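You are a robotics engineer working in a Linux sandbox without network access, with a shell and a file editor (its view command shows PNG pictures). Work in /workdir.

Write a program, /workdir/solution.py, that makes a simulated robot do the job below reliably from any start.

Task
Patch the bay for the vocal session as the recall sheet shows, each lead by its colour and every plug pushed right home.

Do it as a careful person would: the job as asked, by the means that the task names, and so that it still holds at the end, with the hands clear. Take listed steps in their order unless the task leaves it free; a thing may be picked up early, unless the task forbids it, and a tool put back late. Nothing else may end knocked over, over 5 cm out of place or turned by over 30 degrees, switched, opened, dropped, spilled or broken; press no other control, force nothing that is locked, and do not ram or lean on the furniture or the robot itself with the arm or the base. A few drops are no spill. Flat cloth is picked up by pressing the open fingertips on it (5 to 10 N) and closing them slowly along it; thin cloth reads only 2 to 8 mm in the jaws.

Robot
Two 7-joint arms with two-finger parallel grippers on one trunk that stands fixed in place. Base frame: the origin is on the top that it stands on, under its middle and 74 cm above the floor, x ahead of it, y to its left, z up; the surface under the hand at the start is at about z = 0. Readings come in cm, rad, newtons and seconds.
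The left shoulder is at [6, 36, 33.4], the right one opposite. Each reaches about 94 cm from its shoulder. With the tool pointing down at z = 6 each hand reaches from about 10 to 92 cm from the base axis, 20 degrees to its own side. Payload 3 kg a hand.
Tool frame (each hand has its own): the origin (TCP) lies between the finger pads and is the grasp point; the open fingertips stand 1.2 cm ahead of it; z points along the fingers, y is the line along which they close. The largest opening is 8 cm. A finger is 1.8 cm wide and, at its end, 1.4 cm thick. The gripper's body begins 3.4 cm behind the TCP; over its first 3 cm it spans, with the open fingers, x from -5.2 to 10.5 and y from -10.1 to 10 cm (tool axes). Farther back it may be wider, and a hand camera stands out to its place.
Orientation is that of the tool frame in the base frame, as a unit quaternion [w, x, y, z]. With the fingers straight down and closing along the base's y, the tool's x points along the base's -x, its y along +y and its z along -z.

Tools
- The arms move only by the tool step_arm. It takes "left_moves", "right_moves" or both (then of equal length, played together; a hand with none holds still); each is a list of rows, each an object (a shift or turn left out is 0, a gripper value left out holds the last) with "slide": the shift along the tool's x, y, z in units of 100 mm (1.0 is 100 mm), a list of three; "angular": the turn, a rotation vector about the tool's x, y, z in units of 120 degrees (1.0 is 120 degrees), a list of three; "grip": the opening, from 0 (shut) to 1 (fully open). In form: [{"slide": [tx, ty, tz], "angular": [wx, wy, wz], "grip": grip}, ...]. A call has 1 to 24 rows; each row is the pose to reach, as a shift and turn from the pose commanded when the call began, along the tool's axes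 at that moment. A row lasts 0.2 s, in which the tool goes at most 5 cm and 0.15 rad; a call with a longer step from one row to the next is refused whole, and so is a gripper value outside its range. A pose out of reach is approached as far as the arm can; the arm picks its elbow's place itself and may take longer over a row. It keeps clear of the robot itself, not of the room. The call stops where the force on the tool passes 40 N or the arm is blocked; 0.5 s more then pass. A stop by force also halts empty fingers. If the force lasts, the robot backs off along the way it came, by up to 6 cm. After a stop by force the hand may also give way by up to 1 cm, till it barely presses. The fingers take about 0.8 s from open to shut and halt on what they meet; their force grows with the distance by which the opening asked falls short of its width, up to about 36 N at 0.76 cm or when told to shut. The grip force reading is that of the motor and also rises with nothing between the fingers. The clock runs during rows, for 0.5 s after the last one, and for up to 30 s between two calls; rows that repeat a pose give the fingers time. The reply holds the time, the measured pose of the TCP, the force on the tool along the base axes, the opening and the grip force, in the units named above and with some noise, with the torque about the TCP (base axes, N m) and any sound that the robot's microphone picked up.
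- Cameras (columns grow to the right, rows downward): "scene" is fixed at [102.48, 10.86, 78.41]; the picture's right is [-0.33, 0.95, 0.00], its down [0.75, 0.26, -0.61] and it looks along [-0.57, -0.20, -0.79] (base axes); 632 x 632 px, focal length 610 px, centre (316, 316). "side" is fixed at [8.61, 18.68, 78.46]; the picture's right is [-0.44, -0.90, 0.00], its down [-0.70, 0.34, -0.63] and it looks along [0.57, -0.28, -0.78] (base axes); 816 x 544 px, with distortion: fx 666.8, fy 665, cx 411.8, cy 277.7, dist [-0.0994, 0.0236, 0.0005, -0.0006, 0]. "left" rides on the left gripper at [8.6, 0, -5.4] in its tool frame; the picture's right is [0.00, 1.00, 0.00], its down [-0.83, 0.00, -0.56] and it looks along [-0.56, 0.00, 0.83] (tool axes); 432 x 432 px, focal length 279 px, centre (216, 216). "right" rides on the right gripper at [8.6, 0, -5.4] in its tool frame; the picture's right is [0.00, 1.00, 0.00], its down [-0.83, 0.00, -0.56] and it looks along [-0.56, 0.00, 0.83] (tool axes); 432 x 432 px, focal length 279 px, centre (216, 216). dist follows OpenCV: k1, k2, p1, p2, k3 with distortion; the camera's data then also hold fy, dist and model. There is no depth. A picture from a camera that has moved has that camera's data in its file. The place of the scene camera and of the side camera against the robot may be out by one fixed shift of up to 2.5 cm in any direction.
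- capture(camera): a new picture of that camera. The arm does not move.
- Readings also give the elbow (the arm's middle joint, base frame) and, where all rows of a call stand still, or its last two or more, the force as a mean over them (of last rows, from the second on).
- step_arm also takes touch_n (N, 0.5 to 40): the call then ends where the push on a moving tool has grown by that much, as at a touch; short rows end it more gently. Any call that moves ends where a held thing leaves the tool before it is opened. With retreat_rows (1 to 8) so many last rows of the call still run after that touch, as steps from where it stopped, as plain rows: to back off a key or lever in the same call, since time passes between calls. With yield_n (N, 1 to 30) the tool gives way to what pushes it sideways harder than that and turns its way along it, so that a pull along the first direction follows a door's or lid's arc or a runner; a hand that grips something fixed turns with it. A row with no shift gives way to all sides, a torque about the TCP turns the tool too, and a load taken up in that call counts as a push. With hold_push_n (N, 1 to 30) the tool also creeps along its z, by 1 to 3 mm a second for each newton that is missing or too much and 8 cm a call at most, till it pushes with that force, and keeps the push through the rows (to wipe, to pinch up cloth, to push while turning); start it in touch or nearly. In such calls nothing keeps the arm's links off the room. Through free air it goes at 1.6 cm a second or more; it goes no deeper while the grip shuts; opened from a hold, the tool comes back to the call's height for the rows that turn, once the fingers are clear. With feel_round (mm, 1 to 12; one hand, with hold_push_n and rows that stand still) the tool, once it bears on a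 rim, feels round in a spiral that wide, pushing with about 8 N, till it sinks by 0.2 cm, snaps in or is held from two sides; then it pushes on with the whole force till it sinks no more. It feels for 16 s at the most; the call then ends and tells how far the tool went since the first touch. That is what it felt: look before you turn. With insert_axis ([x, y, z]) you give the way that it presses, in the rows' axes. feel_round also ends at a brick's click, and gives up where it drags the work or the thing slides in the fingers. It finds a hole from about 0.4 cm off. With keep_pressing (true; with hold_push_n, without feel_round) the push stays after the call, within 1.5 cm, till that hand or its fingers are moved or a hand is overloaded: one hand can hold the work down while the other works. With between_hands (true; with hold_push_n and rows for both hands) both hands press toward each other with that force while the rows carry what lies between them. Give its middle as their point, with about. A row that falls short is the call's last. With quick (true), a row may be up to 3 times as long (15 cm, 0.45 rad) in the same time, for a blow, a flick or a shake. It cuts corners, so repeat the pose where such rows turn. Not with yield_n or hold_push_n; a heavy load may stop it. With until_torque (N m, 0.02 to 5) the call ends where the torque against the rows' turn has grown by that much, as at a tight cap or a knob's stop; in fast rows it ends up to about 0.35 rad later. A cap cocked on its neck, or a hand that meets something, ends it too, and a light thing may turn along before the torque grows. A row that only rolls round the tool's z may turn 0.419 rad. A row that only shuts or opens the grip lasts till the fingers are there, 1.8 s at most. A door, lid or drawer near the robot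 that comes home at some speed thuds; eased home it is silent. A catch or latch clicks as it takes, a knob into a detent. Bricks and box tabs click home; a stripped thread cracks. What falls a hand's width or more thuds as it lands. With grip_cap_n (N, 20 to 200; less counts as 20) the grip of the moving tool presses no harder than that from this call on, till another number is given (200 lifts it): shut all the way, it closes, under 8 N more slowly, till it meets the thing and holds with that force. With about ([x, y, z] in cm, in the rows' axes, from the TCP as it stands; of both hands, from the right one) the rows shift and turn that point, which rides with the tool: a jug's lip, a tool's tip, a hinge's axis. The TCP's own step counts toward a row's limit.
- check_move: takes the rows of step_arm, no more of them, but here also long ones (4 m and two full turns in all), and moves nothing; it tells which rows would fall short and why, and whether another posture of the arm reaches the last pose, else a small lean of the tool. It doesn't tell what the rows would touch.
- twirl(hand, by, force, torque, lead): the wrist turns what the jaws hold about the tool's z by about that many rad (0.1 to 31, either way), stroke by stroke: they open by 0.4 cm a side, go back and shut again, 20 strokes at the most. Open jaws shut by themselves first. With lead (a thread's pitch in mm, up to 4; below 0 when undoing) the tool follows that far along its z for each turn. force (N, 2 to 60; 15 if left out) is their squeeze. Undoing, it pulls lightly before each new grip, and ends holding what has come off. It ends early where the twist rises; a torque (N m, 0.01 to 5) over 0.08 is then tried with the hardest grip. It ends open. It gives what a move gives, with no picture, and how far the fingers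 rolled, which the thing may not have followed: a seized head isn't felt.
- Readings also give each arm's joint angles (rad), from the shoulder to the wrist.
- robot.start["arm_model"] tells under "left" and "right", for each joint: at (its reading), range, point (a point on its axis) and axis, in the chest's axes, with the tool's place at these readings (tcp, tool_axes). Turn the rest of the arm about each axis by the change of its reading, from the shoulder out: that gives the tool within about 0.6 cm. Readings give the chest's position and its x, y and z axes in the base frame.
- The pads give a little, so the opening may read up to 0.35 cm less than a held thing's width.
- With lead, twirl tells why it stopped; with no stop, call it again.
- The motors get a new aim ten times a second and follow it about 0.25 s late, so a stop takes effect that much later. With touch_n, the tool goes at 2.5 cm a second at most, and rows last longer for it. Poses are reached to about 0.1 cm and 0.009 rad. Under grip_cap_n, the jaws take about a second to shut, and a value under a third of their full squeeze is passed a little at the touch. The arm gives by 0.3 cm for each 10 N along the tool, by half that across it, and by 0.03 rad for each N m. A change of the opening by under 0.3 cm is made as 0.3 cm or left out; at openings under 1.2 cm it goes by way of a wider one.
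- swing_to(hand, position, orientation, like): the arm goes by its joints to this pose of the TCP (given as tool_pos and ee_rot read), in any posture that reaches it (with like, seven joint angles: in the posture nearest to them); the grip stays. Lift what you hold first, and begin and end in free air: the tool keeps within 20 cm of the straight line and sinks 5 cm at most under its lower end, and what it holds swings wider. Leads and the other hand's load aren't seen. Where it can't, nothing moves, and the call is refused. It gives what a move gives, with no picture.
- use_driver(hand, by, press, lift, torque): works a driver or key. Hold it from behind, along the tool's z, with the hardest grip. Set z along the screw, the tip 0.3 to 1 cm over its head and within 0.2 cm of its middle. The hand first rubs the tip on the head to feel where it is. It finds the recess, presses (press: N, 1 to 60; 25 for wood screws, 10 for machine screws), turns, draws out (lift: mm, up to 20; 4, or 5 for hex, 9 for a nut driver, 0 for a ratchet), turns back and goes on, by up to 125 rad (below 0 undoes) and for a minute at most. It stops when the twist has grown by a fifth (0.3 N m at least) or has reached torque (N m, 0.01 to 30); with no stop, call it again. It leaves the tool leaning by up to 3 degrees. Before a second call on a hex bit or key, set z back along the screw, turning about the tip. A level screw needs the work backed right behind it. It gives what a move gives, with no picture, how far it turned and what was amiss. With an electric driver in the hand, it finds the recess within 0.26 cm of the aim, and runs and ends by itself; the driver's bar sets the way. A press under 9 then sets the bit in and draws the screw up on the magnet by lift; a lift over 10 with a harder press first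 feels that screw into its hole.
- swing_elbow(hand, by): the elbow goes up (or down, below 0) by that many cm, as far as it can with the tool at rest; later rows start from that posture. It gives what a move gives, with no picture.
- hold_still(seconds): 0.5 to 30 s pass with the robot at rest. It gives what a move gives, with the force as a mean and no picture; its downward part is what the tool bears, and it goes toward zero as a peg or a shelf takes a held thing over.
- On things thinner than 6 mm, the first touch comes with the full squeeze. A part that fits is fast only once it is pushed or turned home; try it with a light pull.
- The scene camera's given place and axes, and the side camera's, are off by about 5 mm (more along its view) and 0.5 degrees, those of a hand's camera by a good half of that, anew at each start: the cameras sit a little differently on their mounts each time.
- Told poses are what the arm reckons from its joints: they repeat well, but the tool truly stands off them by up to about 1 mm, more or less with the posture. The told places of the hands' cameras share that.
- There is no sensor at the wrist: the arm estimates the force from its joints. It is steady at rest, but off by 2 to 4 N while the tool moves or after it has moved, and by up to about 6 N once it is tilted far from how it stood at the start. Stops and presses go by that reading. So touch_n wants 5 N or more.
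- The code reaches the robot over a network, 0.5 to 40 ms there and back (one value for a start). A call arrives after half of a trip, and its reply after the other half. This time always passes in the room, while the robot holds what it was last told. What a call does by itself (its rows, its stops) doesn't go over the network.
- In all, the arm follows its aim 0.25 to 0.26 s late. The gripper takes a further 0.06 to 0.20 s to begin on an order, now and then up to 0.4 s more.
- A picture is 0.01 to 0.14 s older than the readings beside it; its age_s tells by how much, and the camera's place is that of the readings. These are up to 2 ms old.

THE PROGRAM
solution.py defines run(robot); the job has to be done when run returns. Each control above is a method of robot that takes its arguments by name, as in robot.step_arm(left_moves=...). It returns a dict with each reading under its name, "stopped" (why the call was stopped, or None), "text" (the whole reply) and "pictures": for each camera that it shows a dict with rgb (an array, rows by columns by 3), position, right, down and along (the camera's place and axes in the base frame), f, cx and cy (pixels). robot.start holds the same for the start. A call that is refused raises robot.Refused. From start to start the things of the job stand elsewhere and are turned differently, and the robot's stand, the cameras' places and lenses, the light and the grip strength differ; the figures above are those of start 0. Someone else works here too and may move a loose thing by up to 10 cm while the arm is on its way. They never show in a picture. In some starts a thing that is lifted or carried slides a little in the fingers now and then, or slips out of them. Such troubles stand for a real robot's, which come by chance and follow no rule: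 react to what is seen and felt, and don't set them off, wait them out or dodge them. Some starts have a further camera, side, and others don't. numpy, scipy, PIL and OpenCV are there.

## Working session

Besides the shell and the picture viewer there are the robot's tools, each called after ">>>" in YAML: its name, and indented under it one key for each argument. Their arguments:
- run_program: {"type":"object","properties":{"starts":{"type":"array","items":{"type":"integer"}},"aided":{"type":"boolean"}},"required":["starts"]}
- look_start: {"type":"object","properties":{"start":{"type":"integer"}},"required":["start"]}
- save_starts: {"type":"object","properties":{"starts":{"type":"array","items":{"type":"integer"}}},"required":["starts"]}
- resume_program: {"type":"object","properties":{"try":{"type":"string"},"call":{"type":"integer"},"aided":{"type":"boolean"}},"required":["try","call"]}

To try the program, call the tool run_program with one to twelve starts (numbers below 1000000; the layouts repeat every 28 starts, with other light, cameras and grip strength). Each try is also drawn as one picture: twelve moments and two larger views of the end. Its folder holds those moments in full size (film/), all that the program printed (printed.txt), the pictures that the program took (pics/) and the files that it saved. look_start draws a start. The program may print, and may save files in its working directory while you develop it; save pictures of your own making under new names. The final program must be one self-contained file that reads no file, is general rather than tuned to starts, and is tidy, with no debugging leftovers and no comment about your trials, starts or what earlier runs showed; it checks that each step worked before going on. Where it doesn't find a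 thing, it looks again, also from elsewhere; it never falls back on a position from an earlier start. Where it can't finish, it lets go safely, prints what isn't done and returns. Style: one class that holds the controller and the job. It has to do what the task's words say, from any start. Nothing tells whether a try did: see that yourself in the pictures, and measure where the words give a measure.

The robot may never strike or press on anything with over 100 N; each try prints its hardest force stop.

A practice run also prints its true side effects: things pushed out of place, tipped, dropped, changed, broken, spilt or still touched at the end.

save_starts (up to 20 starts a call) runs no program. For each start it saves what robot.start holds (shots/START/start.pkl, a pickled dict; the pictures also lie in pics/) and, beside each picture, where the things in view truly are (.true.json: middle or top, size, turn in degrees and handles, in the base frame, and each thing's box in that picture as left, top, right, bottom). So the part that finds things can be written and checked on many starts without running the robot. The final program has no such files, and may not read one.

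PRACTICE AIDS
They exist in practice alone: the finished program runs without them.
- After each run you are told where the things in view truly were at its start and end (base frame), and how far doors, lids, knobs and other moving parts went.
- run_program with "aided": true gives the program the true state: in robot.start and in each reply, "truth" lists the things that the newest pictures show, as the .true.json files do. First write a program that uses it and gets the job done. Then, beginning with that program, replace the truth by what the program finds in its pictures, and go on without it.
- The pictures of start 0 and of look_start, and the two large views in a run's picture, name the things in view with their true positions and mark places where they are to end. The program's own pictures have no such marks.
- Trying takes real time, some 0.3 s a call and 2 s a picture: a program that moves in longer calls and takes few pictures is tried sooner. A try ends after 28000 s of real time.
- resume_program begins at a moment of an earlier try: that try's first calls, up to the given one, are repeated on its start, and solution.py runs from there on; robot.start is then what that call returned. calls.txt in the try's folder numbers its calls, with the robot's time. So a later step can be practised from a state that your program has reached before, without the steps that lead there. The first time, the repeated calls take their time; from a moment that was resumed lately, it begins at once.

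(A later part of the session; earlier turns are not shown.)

```bash
cd /workdir/dev; cat ev.sh; sh ev.sh 033 214 222 | head -70; grep -n -i "force" ../runs/033_start214/calls.txt | head -5; grep -n -i "force" ../runs/033_start222/calls.txt | head -5
```

```text
# usage: sh ev.sh RUN starts...
r=$1; shift
for s in $@; do echo == $s; grep -h "^> FAULT\|^< reach\|^! \|^< find\|^> replug\|^> relay\|^> make_room\|^< straighten\|snap\|^> reseat" ../runs/${r}_start$s/log.txt | grep -v "look_at" | sed 's/|.*//; s/^< straighten.*/STR/; s/^ \* .*heard=/ /; s/ at\[[^]]*\]//; s/ [0-9.]*,-[0-9.]*,5\.[45]\/[0-9]\b//; s/\([0-9]\.[0-9]\)[0-9]/\1/g; s/ failed//; s/^[<>!] *//' | cut -c1-130 | awk '{ if ($1=="find" || $1=="FAULT") printf "\n%s", $0; else printf " | %s", $0 }'; echo; done
== 214

find ([[81.7,-18.4,0.6],[-0.0,1.0,0.0]],[[77.7,-18.4,0.6],[-0.0,1.0,0.0]]) TRUE 81.8,-18.1,0.7/90 77.8,-18.1,0.7/90 | relay yellow #49 v15 | reach G(r s90 c5/0 side[0.0,0.0,1.0])  | relay: no plug is in the fingers
find ([[81.7,-18.4,0.6],[0.0,1.0,0.0]],[[77.7,-18.5,0.6],[-0.0,1.0,0.0]]) TRUE 81.8,-18.1,0.7/90 77.8,-18.1,0.7/90 | reach G(r s60 c38/0 side[0.0,0.0,1.0]) (0, 2) | STR |  snap 
find ([[55.7,-14.6,2.9],[-0.2,-0.0,0.9]]) TRUE 55.6,-14.7,3.3/14 | reach G(l s44 c4/0 side[-0.0,1.0,0.1]) (1, 2) |  snap 
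find ([[41.0,-10.3,0.6],[-0.1,0.9,0.0]],[[37.1,-10.8,0.6],[-0.1,0.9,0.0]]) TRUE 41.1,-9.9,0.7/90 37.1,-10.4,0.7/90 | reach G(r s44 c5/0 side[0.0,0.0,1.0]) (0, 1) |  snap 
find ([[59.1,-14.6,3.0],[-0.0,-0.0,1.0]]) TRUE 59.2,-14.7,3.4/4 | reach G(l s44 c3/0 side[-0.0,1.0,0.1]) (1, 0) |  snap 
find ([[30.7,-11.3,0.6],[-0.5,0.8,0.0]],[[27.5,-13.6,0.6],[-0.5,0.8,0.0]]) TRUE 30.5,-11.0,0.7/90 27.3,-13.3,0.7/90 | reach G(r s44 c20/0 side[0.0,0.0,1.0]) (1, 1) |  snap 
find ([[55.3,-14.5,2.9],[-0.2,-0.1,0.9]]) TRUE 55.3,-14.6,3.3/17 | reach G(l s44 c8/0 side[0.1,1.0,0.1]) (0, 3) |  snap 
find ([[44.8,-9.2,0.6],[-0.1,0.9,0.0]],[[48.8,-8.8,0.6],[-0.1,0.9,0.0]]) TRUE 48.8,-8.3,0.7/90 44.8,-8.8,0.7/90 | reach G(l s44 c13/0 side[0.0,0.0,1.0]) (1, 6) |  snap 
find ([[47.6,-13.2,2.2],[0.4,-0.5,0.7]]) TRUE 47.9,-13.4,2.6/43 | reach G(l s44 c9/0 side[0.3,0.9,0.5]) (0, 4) |  snap 
find ([[62.8,-4.9,0.6],[0.1,0.9,0.0]],[[67.0,-5.5,0.6],[0.1,0.9,0.0]]) TRUE  | reach G(l s44 c12/0 side[0.0,0.0,1.0]) (1, 5) |  snap 
find ([[43.2,-13.5,2.5],[-0.3,-0.4,0.8]]) TRUE  | reach G(r s44 c7/0 side[-0.2,0.9,0.4]) (0, 7) |  snap 
find ([[57.6,-7.4,0.6],[0.4,0.9,0.0]],[[54.1,-5.8,0.6],[0.4,0.9,0.0]]) TRUE 57.8,-7.0,0.7/90 54.3,-5.4,0.7/90 | reach G(l s44 c8/0 side[0.0,0.0,1.0]) (1, 3) |  snap 
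find ([[49.3,-13.5,2.5],[-0.2,-0.4,0.8]]) TRUE 49.2,-13.7,2.9/34 | reach G(r s44 c4/0 side[-0.2,0.9,0.5]) (0, 0) |  snap 
== 222

find ([[74.2,-10.4,0.6],[-0.2,0.9,0.0]],[[78.1,-9.5,0.6],[-0.2,0.9,0.0]]) TRUE 78.1,-9.1,0.7/90 74.2,-10.0,0.7/90 | reach G(r s44 c10/0 side[0.0,0.0,1.0]) (0, 2) |  snap 
find ([[55.3,-14.5,2.8],[-0.1,-0.1,0.9]]) TRUE 55.3,-14.6,3.3/11 | reach G(l s44 c3/0 side[-0.0,1.0,0.1]) (1, 2) |  snap 
find ([[40.9,-7.1,0.6],[-0.3,0.9,0.0]],[[37.1,-8.5,0.6],[-0.3,0.9,0.0]]) TRUE 40.9,-6.8,0.7/90 37.1,-8.1,0.7/90 | reach G(r s44 c7/0 side[0.0,0.0,1.0]) (0, 1) |  snap 
find ([[58.1,-14.5,2.8],[-0.2,-0.1,0.9]]) TRUE 58.0,-14.6,3.3/15 | reach G(l s44 c3/0 side[-0.0,1.0,0.1]) (1, 0) |  snap 
find ([[29.5,-15.5,0.6],[0.4,0.8,0.0]],[[33.0,-17.3,0.6],[0.5,0.8,0.0]]) TRUE 33.3,-17.0,0.7/90 29.8,-15.3,0.7/90 | relay purple #208 v34 | reach G(l s90 c16/0 side[0.0,0.0,1.0]) 
find ([[32.5,-11.3,0.6],[0.2,0.9,0.0]],[[29.0,-10.9,0.6],[0.2,0.9,0.0]]) TRUE 32.7,-11.0,0.7/90 29.2,-10.5,0.7/90 | reach G(l s44 c10/0 side[0.0,0.0,1.0]) (1, 1) |  snap 
find ([[64.8,-14.2,4.9],[-0.6,-0.6,0.4]]) TRUE 64.7,-14.5,5.2/66 | reach G(l s51 c19/5 side[-0.1,0.6,0.8]) (0, 3) |  snap 
find ([[49.1,-7.0,0.6],[0.0,1.0,-0.0]],[[45.1,-6.7,0.6],[0.0,1.0,0.0]]) TRUE 49.3,-6.6,0.7/90 45.3,-6.3,0.7/90 | reach G(l s44 c13/0 side[0.0,0.0,1.0]) (1, 6) |  snap 
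find ([[48.1,-13.0,2.3],[0.3,-0.5,0.7]]) TRUE 48.4,-13.2,2.6/43 | reach G(l s44 c8/0 side[0.3,0.8,0.5]) (0, 4) |  snap 
find ([[62.3,-3.2,0.6],[0.1,1.0,0.0]],[[66.2,-3.7,0.6],[0.1,0.9,0.0]]) TRUE  | reach G(l s44 c12/0 side[0.0,0.0,1.0]) (1, 5) |  snap 
find ([[43.2,-13.5,2.5],[-0.3,-0.4,0.8]]) TRUE  | reach G(l s44 c4/0 side[-0.2,0.9,0.4]) (0, 7) |  snap 
find ([[52.7,-10.8,0.6],[0.0,1.0,0.0]],[[56.8,-10.8,0.6],[0.0,1.0,0.0]]) TRUE 56.9,-10.4,0.7/90 52.9,-10.4,0.7/90 | reach G(l s44 c19/0 side[0.0,0.0,1.0]) (1, 3) |  snap 
find ([[49.4,-13.3,2.4],[-0.3,-0.5,0.8]]) TRUE 49.4,-13.5,2.8/38 | reach G(r s44 c21/0 side[-0.2,0.9,0.5]) (0, 0) |  snap 
```

```bash
cd /workdir/dev/src; cat 20_look.py 30_plugs.py
```

```text
    # ---------------------------------------------------------------- looking

    def as_view(self, name, picture):
        raw, focal = np.asarray(picture["rgb"]), np.array([picture["f"], picture.get("fy", picture["f"])])
        centre = np.array([picture["cx"], picture["cy"]]) - 0.5
        if "dist" in picture:
            matrix = np.array([[focal[0], 0, centre[0]], [0, focal[1], centre[1]], [0, 0, 1]])
            raw = cv2.undistort(raw, matrix, np.array(picture["dist"]))
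        view = SimpleNamespace(name=name, raw=raw, focal=focal, centre=centre, told=camera_pose(picture))
        if name in HANDS:
            view.tool = pose(self.tool(name)[:3, 3], (view.told @ inv(self.mount[name]))[:3, :3])
            view.told, view.opening = view.tool @ self.mount[name], self.opening(name)
        return self.develop(view)

    def develop(self, view):
        """Applies the camera's calibration and white balance, and masks the fingers out."""
        view.camera = view.told @ self.correction[view.name]
        view.rgb = (view.raw / self.grey[view.name]).astype(np.float32)
        view.shades = np.log(blur(view.raw, 0.8) + 10)
        view.clear = np.ones(view.raw.shape[:2], np.float32)
        if view.name in HANDS:
            for box in hand_boxes(view.opening)[:6]:
                corners = project(view, transform(view.tool, lattice(*box.T)))
                cv2.fillConvexPoly(view.clear, cv2.convexHull(corners.astype(np.int32)), 0)
        return view

    def look(self, camera):
        self.call("hold_still", seconds=0.5)
        self.call("capture", camera=camera)
        return self.as_view(camera, self.readings["pictures"][camera])

    def direction(self, heading, elevation=0):
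        return (self.bay @ turn(Z, heading) @ turn(X, elevation))[:3, 1]

    def heading(self, direction):
        x, y, _ = (direction @ self.bay[:3, :3]).T
        return np.degrees(np.arctan2(-x, y))

    def look_at(self, target, heading, elevation, distance, hands=HANDS, rolls=range(0, 360, 30)):
        """A picture of the target from about this side; roll 0 has the fingers below the camera."""
        cameras, costs = [], []
        for aside, higher, farther, roll in itertools.product((0, -20, 20), (0, 15), (0, 6), rolls):
            away = self.direction(heading + aside, elevation + higher)
            camera = frame(target + (distance + farther) * away, -away, self.direction(heading + aside + 90))
            cameras.append(camera @ turn(Z, roll))
            costs.append(abs(aside) / 8 + higher / 5 + farther / 2)
        options = []
        for hand in hands:
            tools = np.array(cameras) @ inv(self.mount[hand])
            clear = self.hand_gap(tools, 8, CABLE_BOX if self.proud else BAY_BOX) > 2.5
            if clear.any():
                angles, cost = self.postures(hand, tools[clear])
                cost += np.array(costs)[clear] + 0.6 * norm(angles - self.joints(hand), axis=1)
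                options.append((cost.min() + 3 * (hand in self.parked), hand, angles[cost.argmin()]))
        cost, hand, angles = min(options, key=lambda option: option[0], default=(np.inf, None, None))
        if not np.isfinite(cost):
            raise LookupError("no hand can look from there")
        self.travel(hand, angles)
        if self.opening(hand) < 7:
            self.set_fingers(hand, 8)
        return self.look(hand)

    def views_of(self, target, sides, count, **options):
        """Pictures from the first so many of these sides that a hand can look from."""
        views = []
        for side in sides:
            if len(views) < count:
                try:
                    views.append(self.look_at(target, *side, **options))
                except LookupError:
                    continue
        return views

    # ---------------------------------------------------------------- the bay

    @staticmethod
    def spot_bay(view):
        """The bay's rough pose from its blue top; its front faces the robot's middle line."""
        xs, ys = np.arange(15, 95, 0.5), np.arange(-55, 55, 0.5)
        plane = lattice(xs, ys, [BAY_HEIGHT]).reshape(len(xs), len(ys), 3)
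        patch = lattice(*[np.arange(-17, 17.1, 0.5)] * 2, [-3])
        hue, saturation, _ = cv2.split(cv2.cvtColor(blur(view.rgb, 1), cv2.COLOR_RGB2HSV))
        blue = sample((abs(hue - 212) < 22) & (saturation > 0.42), project(view, plane))
        best, found = 0.45, None
        for yaw in range(-45, 46, 5):
            gap = box_gap(transform(turn(Z, -yaw), patch), BAY_BOX).reshape(69, 69)
            rim = (gap > 0) & (gap < 2.5)
            fit = cv2.filter2D(blue, -1, (gap <= 0) / (gap <= 0).sum() - 0.4 * rim / rim.sum())
            if fit.max() > best:
                centre = plane[np.unravel_index(fit.argmax(), fit.shape)]
                best, found = fit.max(), pose(centre) @ turn(Z, yaw + 180 * (centre[1] > 0))
        return found

    def socket_pixels(self, view):
        """The sockets that a picture shows: their places on the bay and their pixels."""
        steps = np.arange(-20, 20, 0.08)
        plane = transform(self.bay, lattice(steps, steps, [0])).reshape(len(steps), len(steps), 3)
        value = sample(view.raw.max(axis=2) * view.clear, project(view, plane))
        ring = (abs(norm(lattice(*[np.arange(-7, 8)] * 2), axis=1) - 6.3) < 0.6).reshape(15, 15)
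        around = cv2.erode(blur(value, 0.8), ring.astype(np.uint8))
        hole = np.log((around + 10) / (blur(value, 1.8) + 10))
        peaks = np.argwhere((hole == cv2.dilate(hole, disc(9))) & (hole > 0.15))
        spots = []
        for i, j in sorted(peaks, key=lambda peak: -hole[tuple(peak)])[:50]:
            near = np.s_[max(i - 6, 0):i + 7, max(j - 6, 0):j + 7]
            inside = norm(plane[near] - plane[i, j], axis=2) < 0.5
            weight = ramp(value[near], around[i, j], (around[i, j] + value[near].min()) / 2) * inside + 1e-9
            spots.append(np.average(plane[near].reshape(-1, 3), axis=0, weights=weight.ravel()))
        spots, grid = np.reshape(spots, (-1, 3)), SOCKETS.reshape(-1, 3)
        best, found = 0, None
        for first, last in itertools.permutations(spots, 2):
            scale = norm(first - last) / norm(grid[0] - grid[7])
            if abs(scale - 1) < 0.12 and unit(first - last) @ self.bay[:3, 0] > 0.9:
                for row in (REAR, FRONT):
                    guess = transform(frame(first, Z, first - last), scale * (grid - SOCKETS[row, 0]))
                    apart = norm(guess[:, None] - spots, axis=2)
                    hit = apart.min(axis=1) < 0.4
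                    score = ramp(apart.min(axis=1), 0.8, 0).sum()
                    if hit.sum() >= 11 and score > best:
                        best, found = score, (grid[hit], project(view, spots[apart.argmin(axis=1)[hit]]))
        return found

    def calibrate(self, hand):
        """Measures the bay's pose and the hand camera's true mount from the sockets."""
        seen = []
        under, over = (150, 180, 210), (-30, 0, 30)
        for heading, elevation, distance, rolls in (
                (0, 75, 26, over), (50, 55, 25, over), (45, 45, 22, under), (0, 42, 21, under),
                (-25, 55, 23, under), (0, 60, 28, under), (20, 65, 30, over), (-20, 50, 28, over)):
            if len(seen) < 4:
                for view in self.views_of(self.bay[:3, 3], [(heading, elevation, distance)], 1,
                                          hands=[hand], rolls=rolls):
                    sockets = self.socket_pixels(view)
                    if sockets:
                        seen.append((view, *sockets))
        if len(seen) < 3:
            raise RuntimeError("the bay's sockets were not found")
        self.adjust(hand, seen)

    def adjust(self, hand, seen):
        def small(values):
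            return pose(values[:3], Rotation.from_rotvec(values[3:6]).as_matrix())

        def bay_pose(values):
            return pose(values[6:9]) @ level @ turn(Z, values[9])

        def misfit(values):
            errors = [values[:6] / [0.4, 0.4, 0.8, 0.007, 0.007, 0.007], values[8:9] / 0.1]
            for view, places, pixels in seen:
                view.camera = view.told @ small(values)
                errors.append((project(view, transform(bay_pose(values), places)) - pixels).ravel())
            return np.concatenate(errors)

        level = pose((BAY_HEIGHT - self.bay[2, 3]) * Z) @ self.bay
        fit = least_squares(misfit, np.zeros(10), loss="soft_l1", x_scale="jac")
        if np.median(abs(fit.fun)) > 1.5:
            raise RuntimeError("the pictures of the bay do not agree")
        self.correction[hand] = small(fit.x)
        self.bay = self.bay_for[hand] = bay_pose(fit.x)
        table = transform(self.bay, lattice(np.arange(-16, 16, 0.5), np.arange(8, 16, 0.5), [-BAY_HEIGHT]))
        shades = np.concatenate([sample(view.raw * view.clear[..., None], project(view, table))
                                 for view, _, _ in seen])
        self.grey[hand] = np.median(shades[shades.min(axis=1) > 0], axis=0)

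    def socket_place(self, socket, hand=None):
        return transform(self.bay_for.get(hand, self.bay), SOCKETS[socket] + NUT * Z)

    # ---------------------------------------------------------------- the sheet

    def climb(self, score, mean, spread, rounds=10, count=200):
        """The values near the mean with the best score, by drawing ever closer round the best."""
        scatter = np.diag(np.square(spread))
        for _ in range(rounds):
            values = self.random.multivariate_normal(mean, scatter, count)
            best = values[np.argsort(-score(values))[:count // 10]]
            scatter = 0.3 * scatter + 0.7 * np.cov(best.T)
            mean = best.mean(axis=0)
        return mean, score(mean[None])[0]

    def sheet_pose(self, view):
        """Fits the diagram's two rows of dots to the picture."""
        def poses(values):
            result = np.tile(np.eye(4), (len(values), 1, 1))
            result[:, :3, 3] = values[:, :3] - BAY_HEIGHT * Z
            result[:, :3, :3] = Rotation.from_euler("ZX", values[:, 3:] + [180, SHEET_SLOPE], True).as_matrix()
            return self.bay @ result

        def score(values):
            return sample(dots, project(view, transform(poses(values), DOTS.reshape(-1, 3)))).mean(axis=1)

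        scale = pixels_per_cm(view, transform(self.bay, np.array([0, -20, 11])))
        ratio = against_ground(view, scale)
        marked = np.maximum(ramp(ratio.mean(axis=2), 0.03, 0.12), ramp(np.ptp(ratio, axis=2), 0.2, 0.5))
        dots = blur(marked, 0.45 * scale) - blur(marked, 1.3 * scale)
        grid = lattice(np.arange(-20, 20, 0.6), np.arange(-32, -4, 0.6), [0], np.arange(-36, 37, 2.5), [0])
        rough = grid[score(grid).argmax()]
        column = np.append(transform(turn(Z, rough[3]), DOTS[0, 1] - DOTS[0, 0]), [0, 0])
        fine, fit = max((self.climb(score, rough + shift * column, [0.5, 0.5, 0.1, 2, 0.5]) for shift in (-1, 0, 1)),
                        key=lambda result: result[1])
        return poses(fine[None])[0] if fit > 0.3 else None

    def read_sheet(self):
        """Finds the sheet and reads off which two sockets each coloured line joins."""
        diagram = transform(self.bay, np.array([0, -20, 10]))
        for side in ((0, 35, 42), (15, 45, 42), (-15, 35, 46), (30, 40, 50)):
            for view in self.views_of(diagram, [side], 1, hands=self.bay_for, rolls=(0, 90, 180, 270)):
                sheet = self.sheet_pose(view)
                patch = {} if sheet is None else self.lines_on(view, sheet)
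                if len({socket for ends in patch.values() for socket in ends}) == 2 * len(HUES):
                    self.sheet, self.patch = sheet, patch
                    return
        raise RuntimeError("the recall sheet could not be read")

    @staticmethod
    def lines_on(view, sheet):
        dots = transform(sheet, DOTS)
        share = np.linspace(0, 1, 30)[:, None]
        lines = dots[REAR][:, None, None] * (1 - share) + dots[FRONT][None, :, None] * share
        patch = {}
        for colour in HUES:
            drawn = sample(colour_map(view, colour, pixels_per_cm(view, dots[0, 4])), project(view, lines)).mean(axis=2)
            rear, front = np.unravel_index(drawn.argmax(), drawn.shape)
            if drawn.max() > 0.5:
                patch[colour] = ((REAR, int(rear)), (FRONT, int(front)))
        return patch

    # ---------------------------------------------------------------- seeing plugs

    @staticmethod
    def likeness(plugs, view, margin=0.16):
        """How well each plug's outline fits the view's colour map, compared this far in and outside."""
        points, normals = outline(plugs, view.camera[:3, 3])
        inner, outer = (sample(view.map, project(view, points + way * normals)) for way in (-margin, margin))
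        return (inner - outer)[:, ~METAL].mean(axis=1) - 0.25 * inner[:, METAL].mean(axis=1)

    @staticmethod
    def edginess(plugs, view):
        """How much of each plug's outline lies on edges of any colour."""
        points, normals = outline(plugs, view.camera[:3, 3])
        margin = max(0.07, 1.2 / pixels_per_cm(view, plugs[0, 0]))
        inner, outer = (sample(view.shades, project(view, points + way * normals)) for way in (-margin, margin))
        in_picture = np.minimum(inner, outer).min(axis=2) > 2
        return (np.tanh(norm(inner - outer, axis=2) / 0.6) * in_picture).mean(axis=1)

    def fit(self, plugs, views, edges=0.5):
        """How well each plug fits the views; the edges count by this share, the colour by the rest."""
        return np.mean([edges * self.edginess(plugs, view) + (1 - edges) * self.likeness(plugs, view)
                        for view in views], axis=0)

    @staticmethod
    def mark(view, colour, place):
        """Gives a view its map of this colour, for plugs near this place."""
        view.map = colour_map(view, colour, pixels_per_cm(view, place)) * view.clear
        return view

    @staticmethod
    def varied(plug, values, up, pivot=BARREL / 2):
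        """The plug shifted (sideways, up, along) and tilted (sideways, up) about a point of its barrel."""
        up, side, along = frame(plug[0], plug[1], up)[:3, :3].T
        axis = unit(along + values[:, 3:5] @ [side, up])
        centre = plug[0] + pivot * along + values[:, :3] @ [side, up, along]
        return np.stack([centre - pivot * axis, axis], axis=1)

    def refine(self, plug, views, edges):
        """The best fitting plug near this one, and its fit; with just one view it keeps its height."""
        free, up = (1, X + Y + 1e-3 * Z) if len(views) > 1 else (0, Z)
        values, _ = self.climb(lambda values: self.fit(self.varied(plug, values, up), views, edges),
                               np.zeros(5), [0.2, 0.2 * free, 0.3, 0.12, 0.12 * free], count=150)
        plugs = self.varied(plug, values[None], up)
        return plugs[0], self.fit(plugs, views)[0]

    def search(self, colour, views, centre, extent, height=0):
        """Loose plugs of a colour round a place, flat on the table or anyhow up to a height."""
        scales = [pixels_per_cm(self.mark(view, colour, centre), centre) for view in views]
        steps = np.arange(-extent, extent, 0.3)
        places = lattice(centre[0] + steps, centre[1] + steps, BARREL_R + np.arange(0, height + 0.1, 0.35))
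        blob = np.min([sample(blur(view.map, 0.4 * scale) - 0.6 * blur(view.map, 1.3 * scale), project(view, places))
                       for view, scale in zip(views, scales)], axis=0)
        places = places[np.argsort(-blob)[:(blob > 0.25).sum()]]
        places = places[self.vacant(places, views)]
        places = places[np.sort(np.unique(np.round(places / 0.7), axis=0, return_index=True)[1])[:400]]
        turns = np.arange(130) * 2.4 if height else np.radians(np.arange(0, 360, 12))
        rise = np.linspace(-0.3, 1, 130) if height else 0 * turns
        axes = np.column_stack([np.sqrt(1 - rise ** 2) * np.cos(turns), np.sqrt(1 - rise ** 2) * np.sin(turns), rise])
        rough = []
        for place in places:
            plugs = np.stack([place - BARREL / 2 * axes, axes], axis=1)
            fits = np.mean([self.likeness(plugs, view, 0.3) for view in views], axis=0)
            fits *= plugs[:, 0, 2] - SHAFT * rise > -1
            rough.append((plugs[fits.argmax()], fits.max()))
        found = []
        for plug, _ in self.distinct(rough, 0.25)[:6]:
            for start in (plug, np.array([plug[0] + BARREL * plug[1], -plug[1]])):
                plug, fit = self.refine(start, views, 0.2)
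                if self.room_gap(plug[0] - SHAFT * plug[1]) > -0.6 and self.room_gap(middle(plug)) > 0.3:
                    found.append((plug, fit))
        return self.distinct(found, 0.3)

    def vacant(self, places, views):
        """Which places could hold a loose plug's barrel and are in sight of all the views."""
        free = np.ones(len(places), bool)
        for view, share in itertools.product(views, np.linspace(0, 0.4, 9)):
            free &= self.room_gap(places + share * (view.camera[:3, 3] - places)) > 0
        for socket in self.proud:
            free &= norm(places - middle(self.seated_plug(socket)) - 0.7 * Z, axis=1) > 2
        return free

    @staticmethod
    def distinct(found, least):
        """The plugs that fit at least this well, best first and each only once."""
        kept = []
        for plug, fit in sorted(found, key=lambda item: -item[1]):
            if fit > least and all(norm(middle(plug) - middle(other)) > 1.2 for other, _ in kept):
                kept.append((plug, fit))
        return kept

    def survey(self, colours):
        """Looks over the table from above and notes where the plugs of these colours lie."""
        found = {colour: [] for colour in colours}
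        for place in ((0, 14), (19, 12), (-19, 12), (8, 26), (-12, 26), (24, -2), (-24, -2), (33, 16)):
            centre = transform(self.bay, np.array([*place, -BAY_HEIGHT]))
            missing = [colour for colour in colours if len(self.distinct(found[colour], LIKELY)) < self.out(colour)]
            heading = self.random.uniform(0, 60)
            for view in self.views_of(centre, [(heading, 80, 32), (90, 60, 34)], 1 if missing else 0):
                for colour in missing:
                    found[colour] += self.search(colour, [view], centre, 22)
        for colour in colours:
            self.loose[colour] = [plug for plug, _ in self.distinct(found[colour], DOUBTFUL)[:self.out(colour)]]

    def find(self, colour, centre, extent, height):
        """Notes where a lead's loose plugs are, from pictures of a place from several sides."""
        views, found, target = [], [], centre
        for side in ((35, 42, 20), (-30, 42, 20), (5, 65, 20), (85, 55, 22), (-80, 55, 22), (140, 65, 26),
                     (-140, 65, 26), (0, 80, 32)):
            for view in self.views_of(target, [side], 1):
                for earlier in views[-2:]:
                    found += self.search(colour, [earlier, view], centre, extent, height)
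                views.append(view)
                found = self.distinct([self.refine(plug, self.best_views(plug, views), 0.75)
                                       for plug, _ in self.distinct(found, 0.4)[:5]], 0.35)
            fits = [fit for _, fit in found[:self.out(colour)] if fit > DOUBTFUL]
            if min(fits, default=0) > SURE or len(views) > 2 and min(fits, default=1) > LIKELY or len(views) == 5:
                break
            target = middle(found[0][0]) if fits else centre
        found = [self.settled(plug) for plug, _ in self.distinct(found, LIKELY)]
        beyond = [plug for plug in self.loose[colour] if found and norm(middle(plug) - centre) > extent]
        self.loose[colour] = (found + beyond)[:self.out(colour)]
        return self.loose[colour]

    def best_views(self, plug, views):
        return sorted(views, key=lambda view: self.fit(plug[None], [view])[0])[-3:]

    @staticmethod
    def settled(plug):
        """A plug that seems to lie on the table, laid exactly on it."""
        if abs(plug[1, 2]) > 0.2 or middle(plug)[2] > BARREL_R + 0.25:
            return plug
        return np.array([[*plug[0, :2], BARREL_R], unit(plug[1] * [1, 1, 0])])

    def confirm(self, colour, hand, plug, side):
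        """The plug as seen from just before the grasp, coming from this side, unless the bay hides it."""
        def score(values):
            return self.fit(self.varied(plug, values, side), [view], 0.5 if HUES[colour] else 1)

        view = self.look(hand)
        if not self.vacant(middle(plug)[None], [view])[0]:
            return plug
        view.map = colour_map(view, colour, pixels_per_cm(view, plug[0]))
        grid = lattice(np.arange(-0.8, 0.81, 0.08), [0], np.arange(-1, 1.1, 0.1), [-0.1, 0, 0.1], [0])
        values, fit = self.climb(score, grid[score(grid).argmax()], [0.06, 0, 0.1, 0.05, 0])
        if fit < 0.45:
            raise RuntimeError("the plug is no longer where it was seen")
        values[2] *= ramp(abs(unit(plug[0] - view.camera[:3, 3]) @ plug[1]), 0.95, 0.7)  # unsure if seen end on
        return self.varied(plug, values[None], side)[0]

    def held_plug(self, hand, *guesses, trust=0.022, floor=None):
        """Measures how the plug sits in the tool frame; it takes this much trust to doubt a guess's slant.

        The plug's outline has an edge on it and none just inside it, unlike the clutter behind.
        A floor (a point and a normal in the tool frame) is one on which its tip was felt to stand.
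        """
        def score(values):
            plugs = self.varied(expected, values, side, 2.4)
            points, normals = outline(plugs, view.camera[:3, 3], PLUG_END)
            shades = np.array([sample(view.shades, project(view, points + way * normals))
                               for way in (0.04, -0.04, -0.14, -0.22)])
            on, inside = np.log1p(norm(shades[::2] - shades[1::2], axis=3) / 0.15).mean(axis=2)
            doubt = np.log1p((values / [0.08, 0.1, 0.3, 0.02, 0.06]) ** 2) @ [0.03, 0.05 + trust, 0.03, 0.03, trust]
            if floor is not None:
                point, normal = moved(view.tool, floor)
                doubt += 0.08 * np.log1p(((([1, GIVE - SHAFT] @ plugs - point) @ normal) / 0.1) ** 2)
            return on - inside - doubt

        view, found = self.look(hand), {}
        self.check_hold(hand)
        side = view.tool[:3, :3] @ (X - Z)
        grid = lattice([0], np.arange(-0.3, 0.31, 0.15), np.arange(-1.2, 1.2, 0.04), [0], np.arange(-0.6, 0.62, 0.04))
        for expected in (moved(view.tool, guess) for guess in guesses):
            values, fit = self.climb(score, grid[score(grid).argmax()], [0.04, 0.08, 0.04, 0.012, 0.04])
            found[fit] = self.varied(expected, values[None], side, 2.4)[0]
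        return moved(inv(view.tool), found[max(found)])

    def seated_plug(self, socket, hand=None):
        return np.array([self.socket_place(socket, hand) + self.proud.get(socket, 0) * Z, Z])

    def socket_of(self, plug):
        return next((socket for socket in self.proud if np.allclose(plug, self.seated_plug(socket))), None)

    def seating(self, colour, socket, view):
        """How far a picture shows the plug to stand out of its socket, and how surely."""
        place = self.socket_place(socket, view.name)
        self.mark(view, colour, place)
        values = lattice([-0.1, 0, 0.1], [0], np.arange(-0.4, SHAFT - 0.4, 0.04), [0], [0])
        plugs = self.varied(np.array([place, Z]), values, view.camera[:3, 3] - place)
        fits = self.likeness(plugs, view, 0.08) + self.likeness(plugs, view, 0.2)
        return values[fits.argmax(), 2], fits.max() / 2

    def seen_empty(self, socket, view):
        """Whether a picture shows the socket's dark hole amid its bright nut."""
        ring = np.array([self.direction(heading) for heading in range(0, 360, 30)])
        mouth = self.socket_place(socket, view.name) - NUT * Z
        value = blur(view.raw.min(axis=2), 0.6) * view.clear + 10
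        hole, nut = (sample(value, project(view, mouth + radius * ring)) for radius in (0.1, 0.5))
        return nut.min() > 1.8 * hole.mean()

    def inspect(self):
        """Checks the plugs from several sides; one that snapped home is so unless it is seen not to be."""
        colours = {socket: colour for colour in self.patch for socket in self.patch[colour]}
        heights, empty = {socket: [] for socket in colours}, set()
        for side in ((20, 30, 24), (-20, 35, 24), (60, 35, 27), (0, 55, 25), (-100, 50, 27), (180, 70, 28),
                     (120, 45, 29)):
            unsure = [self.socket_place(socket) for socket in set(self.proud) - empty
                      if len(heights[socket]) < 2 or np.median(heights[socket]) > HOME]
            if unsure:
                for view in self.views_of(np.mean(unsure, axis=0) + Z, [side], 1):
                    for socket, colour in colours.items():
                        height, fit = self.seating(colour, socket, view)
                        if self.seen_empty(socket, view):
                            empty.add(socket)
                        elif fit > 0.5:
                            heights[socket].append(height)
        for socket, seen in heights.items():
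            home = self.proud.get(socket) == 0
            if len(seen) >= 2 + (socket in empty):
                if not home or min(seen) > HOME:
                    self.proud[socket] = max(np.median(seen), HOME)
            elif socket in empty:
                self.proud.pop(socket, None)
        self.jammed &= set(self.proud)
```

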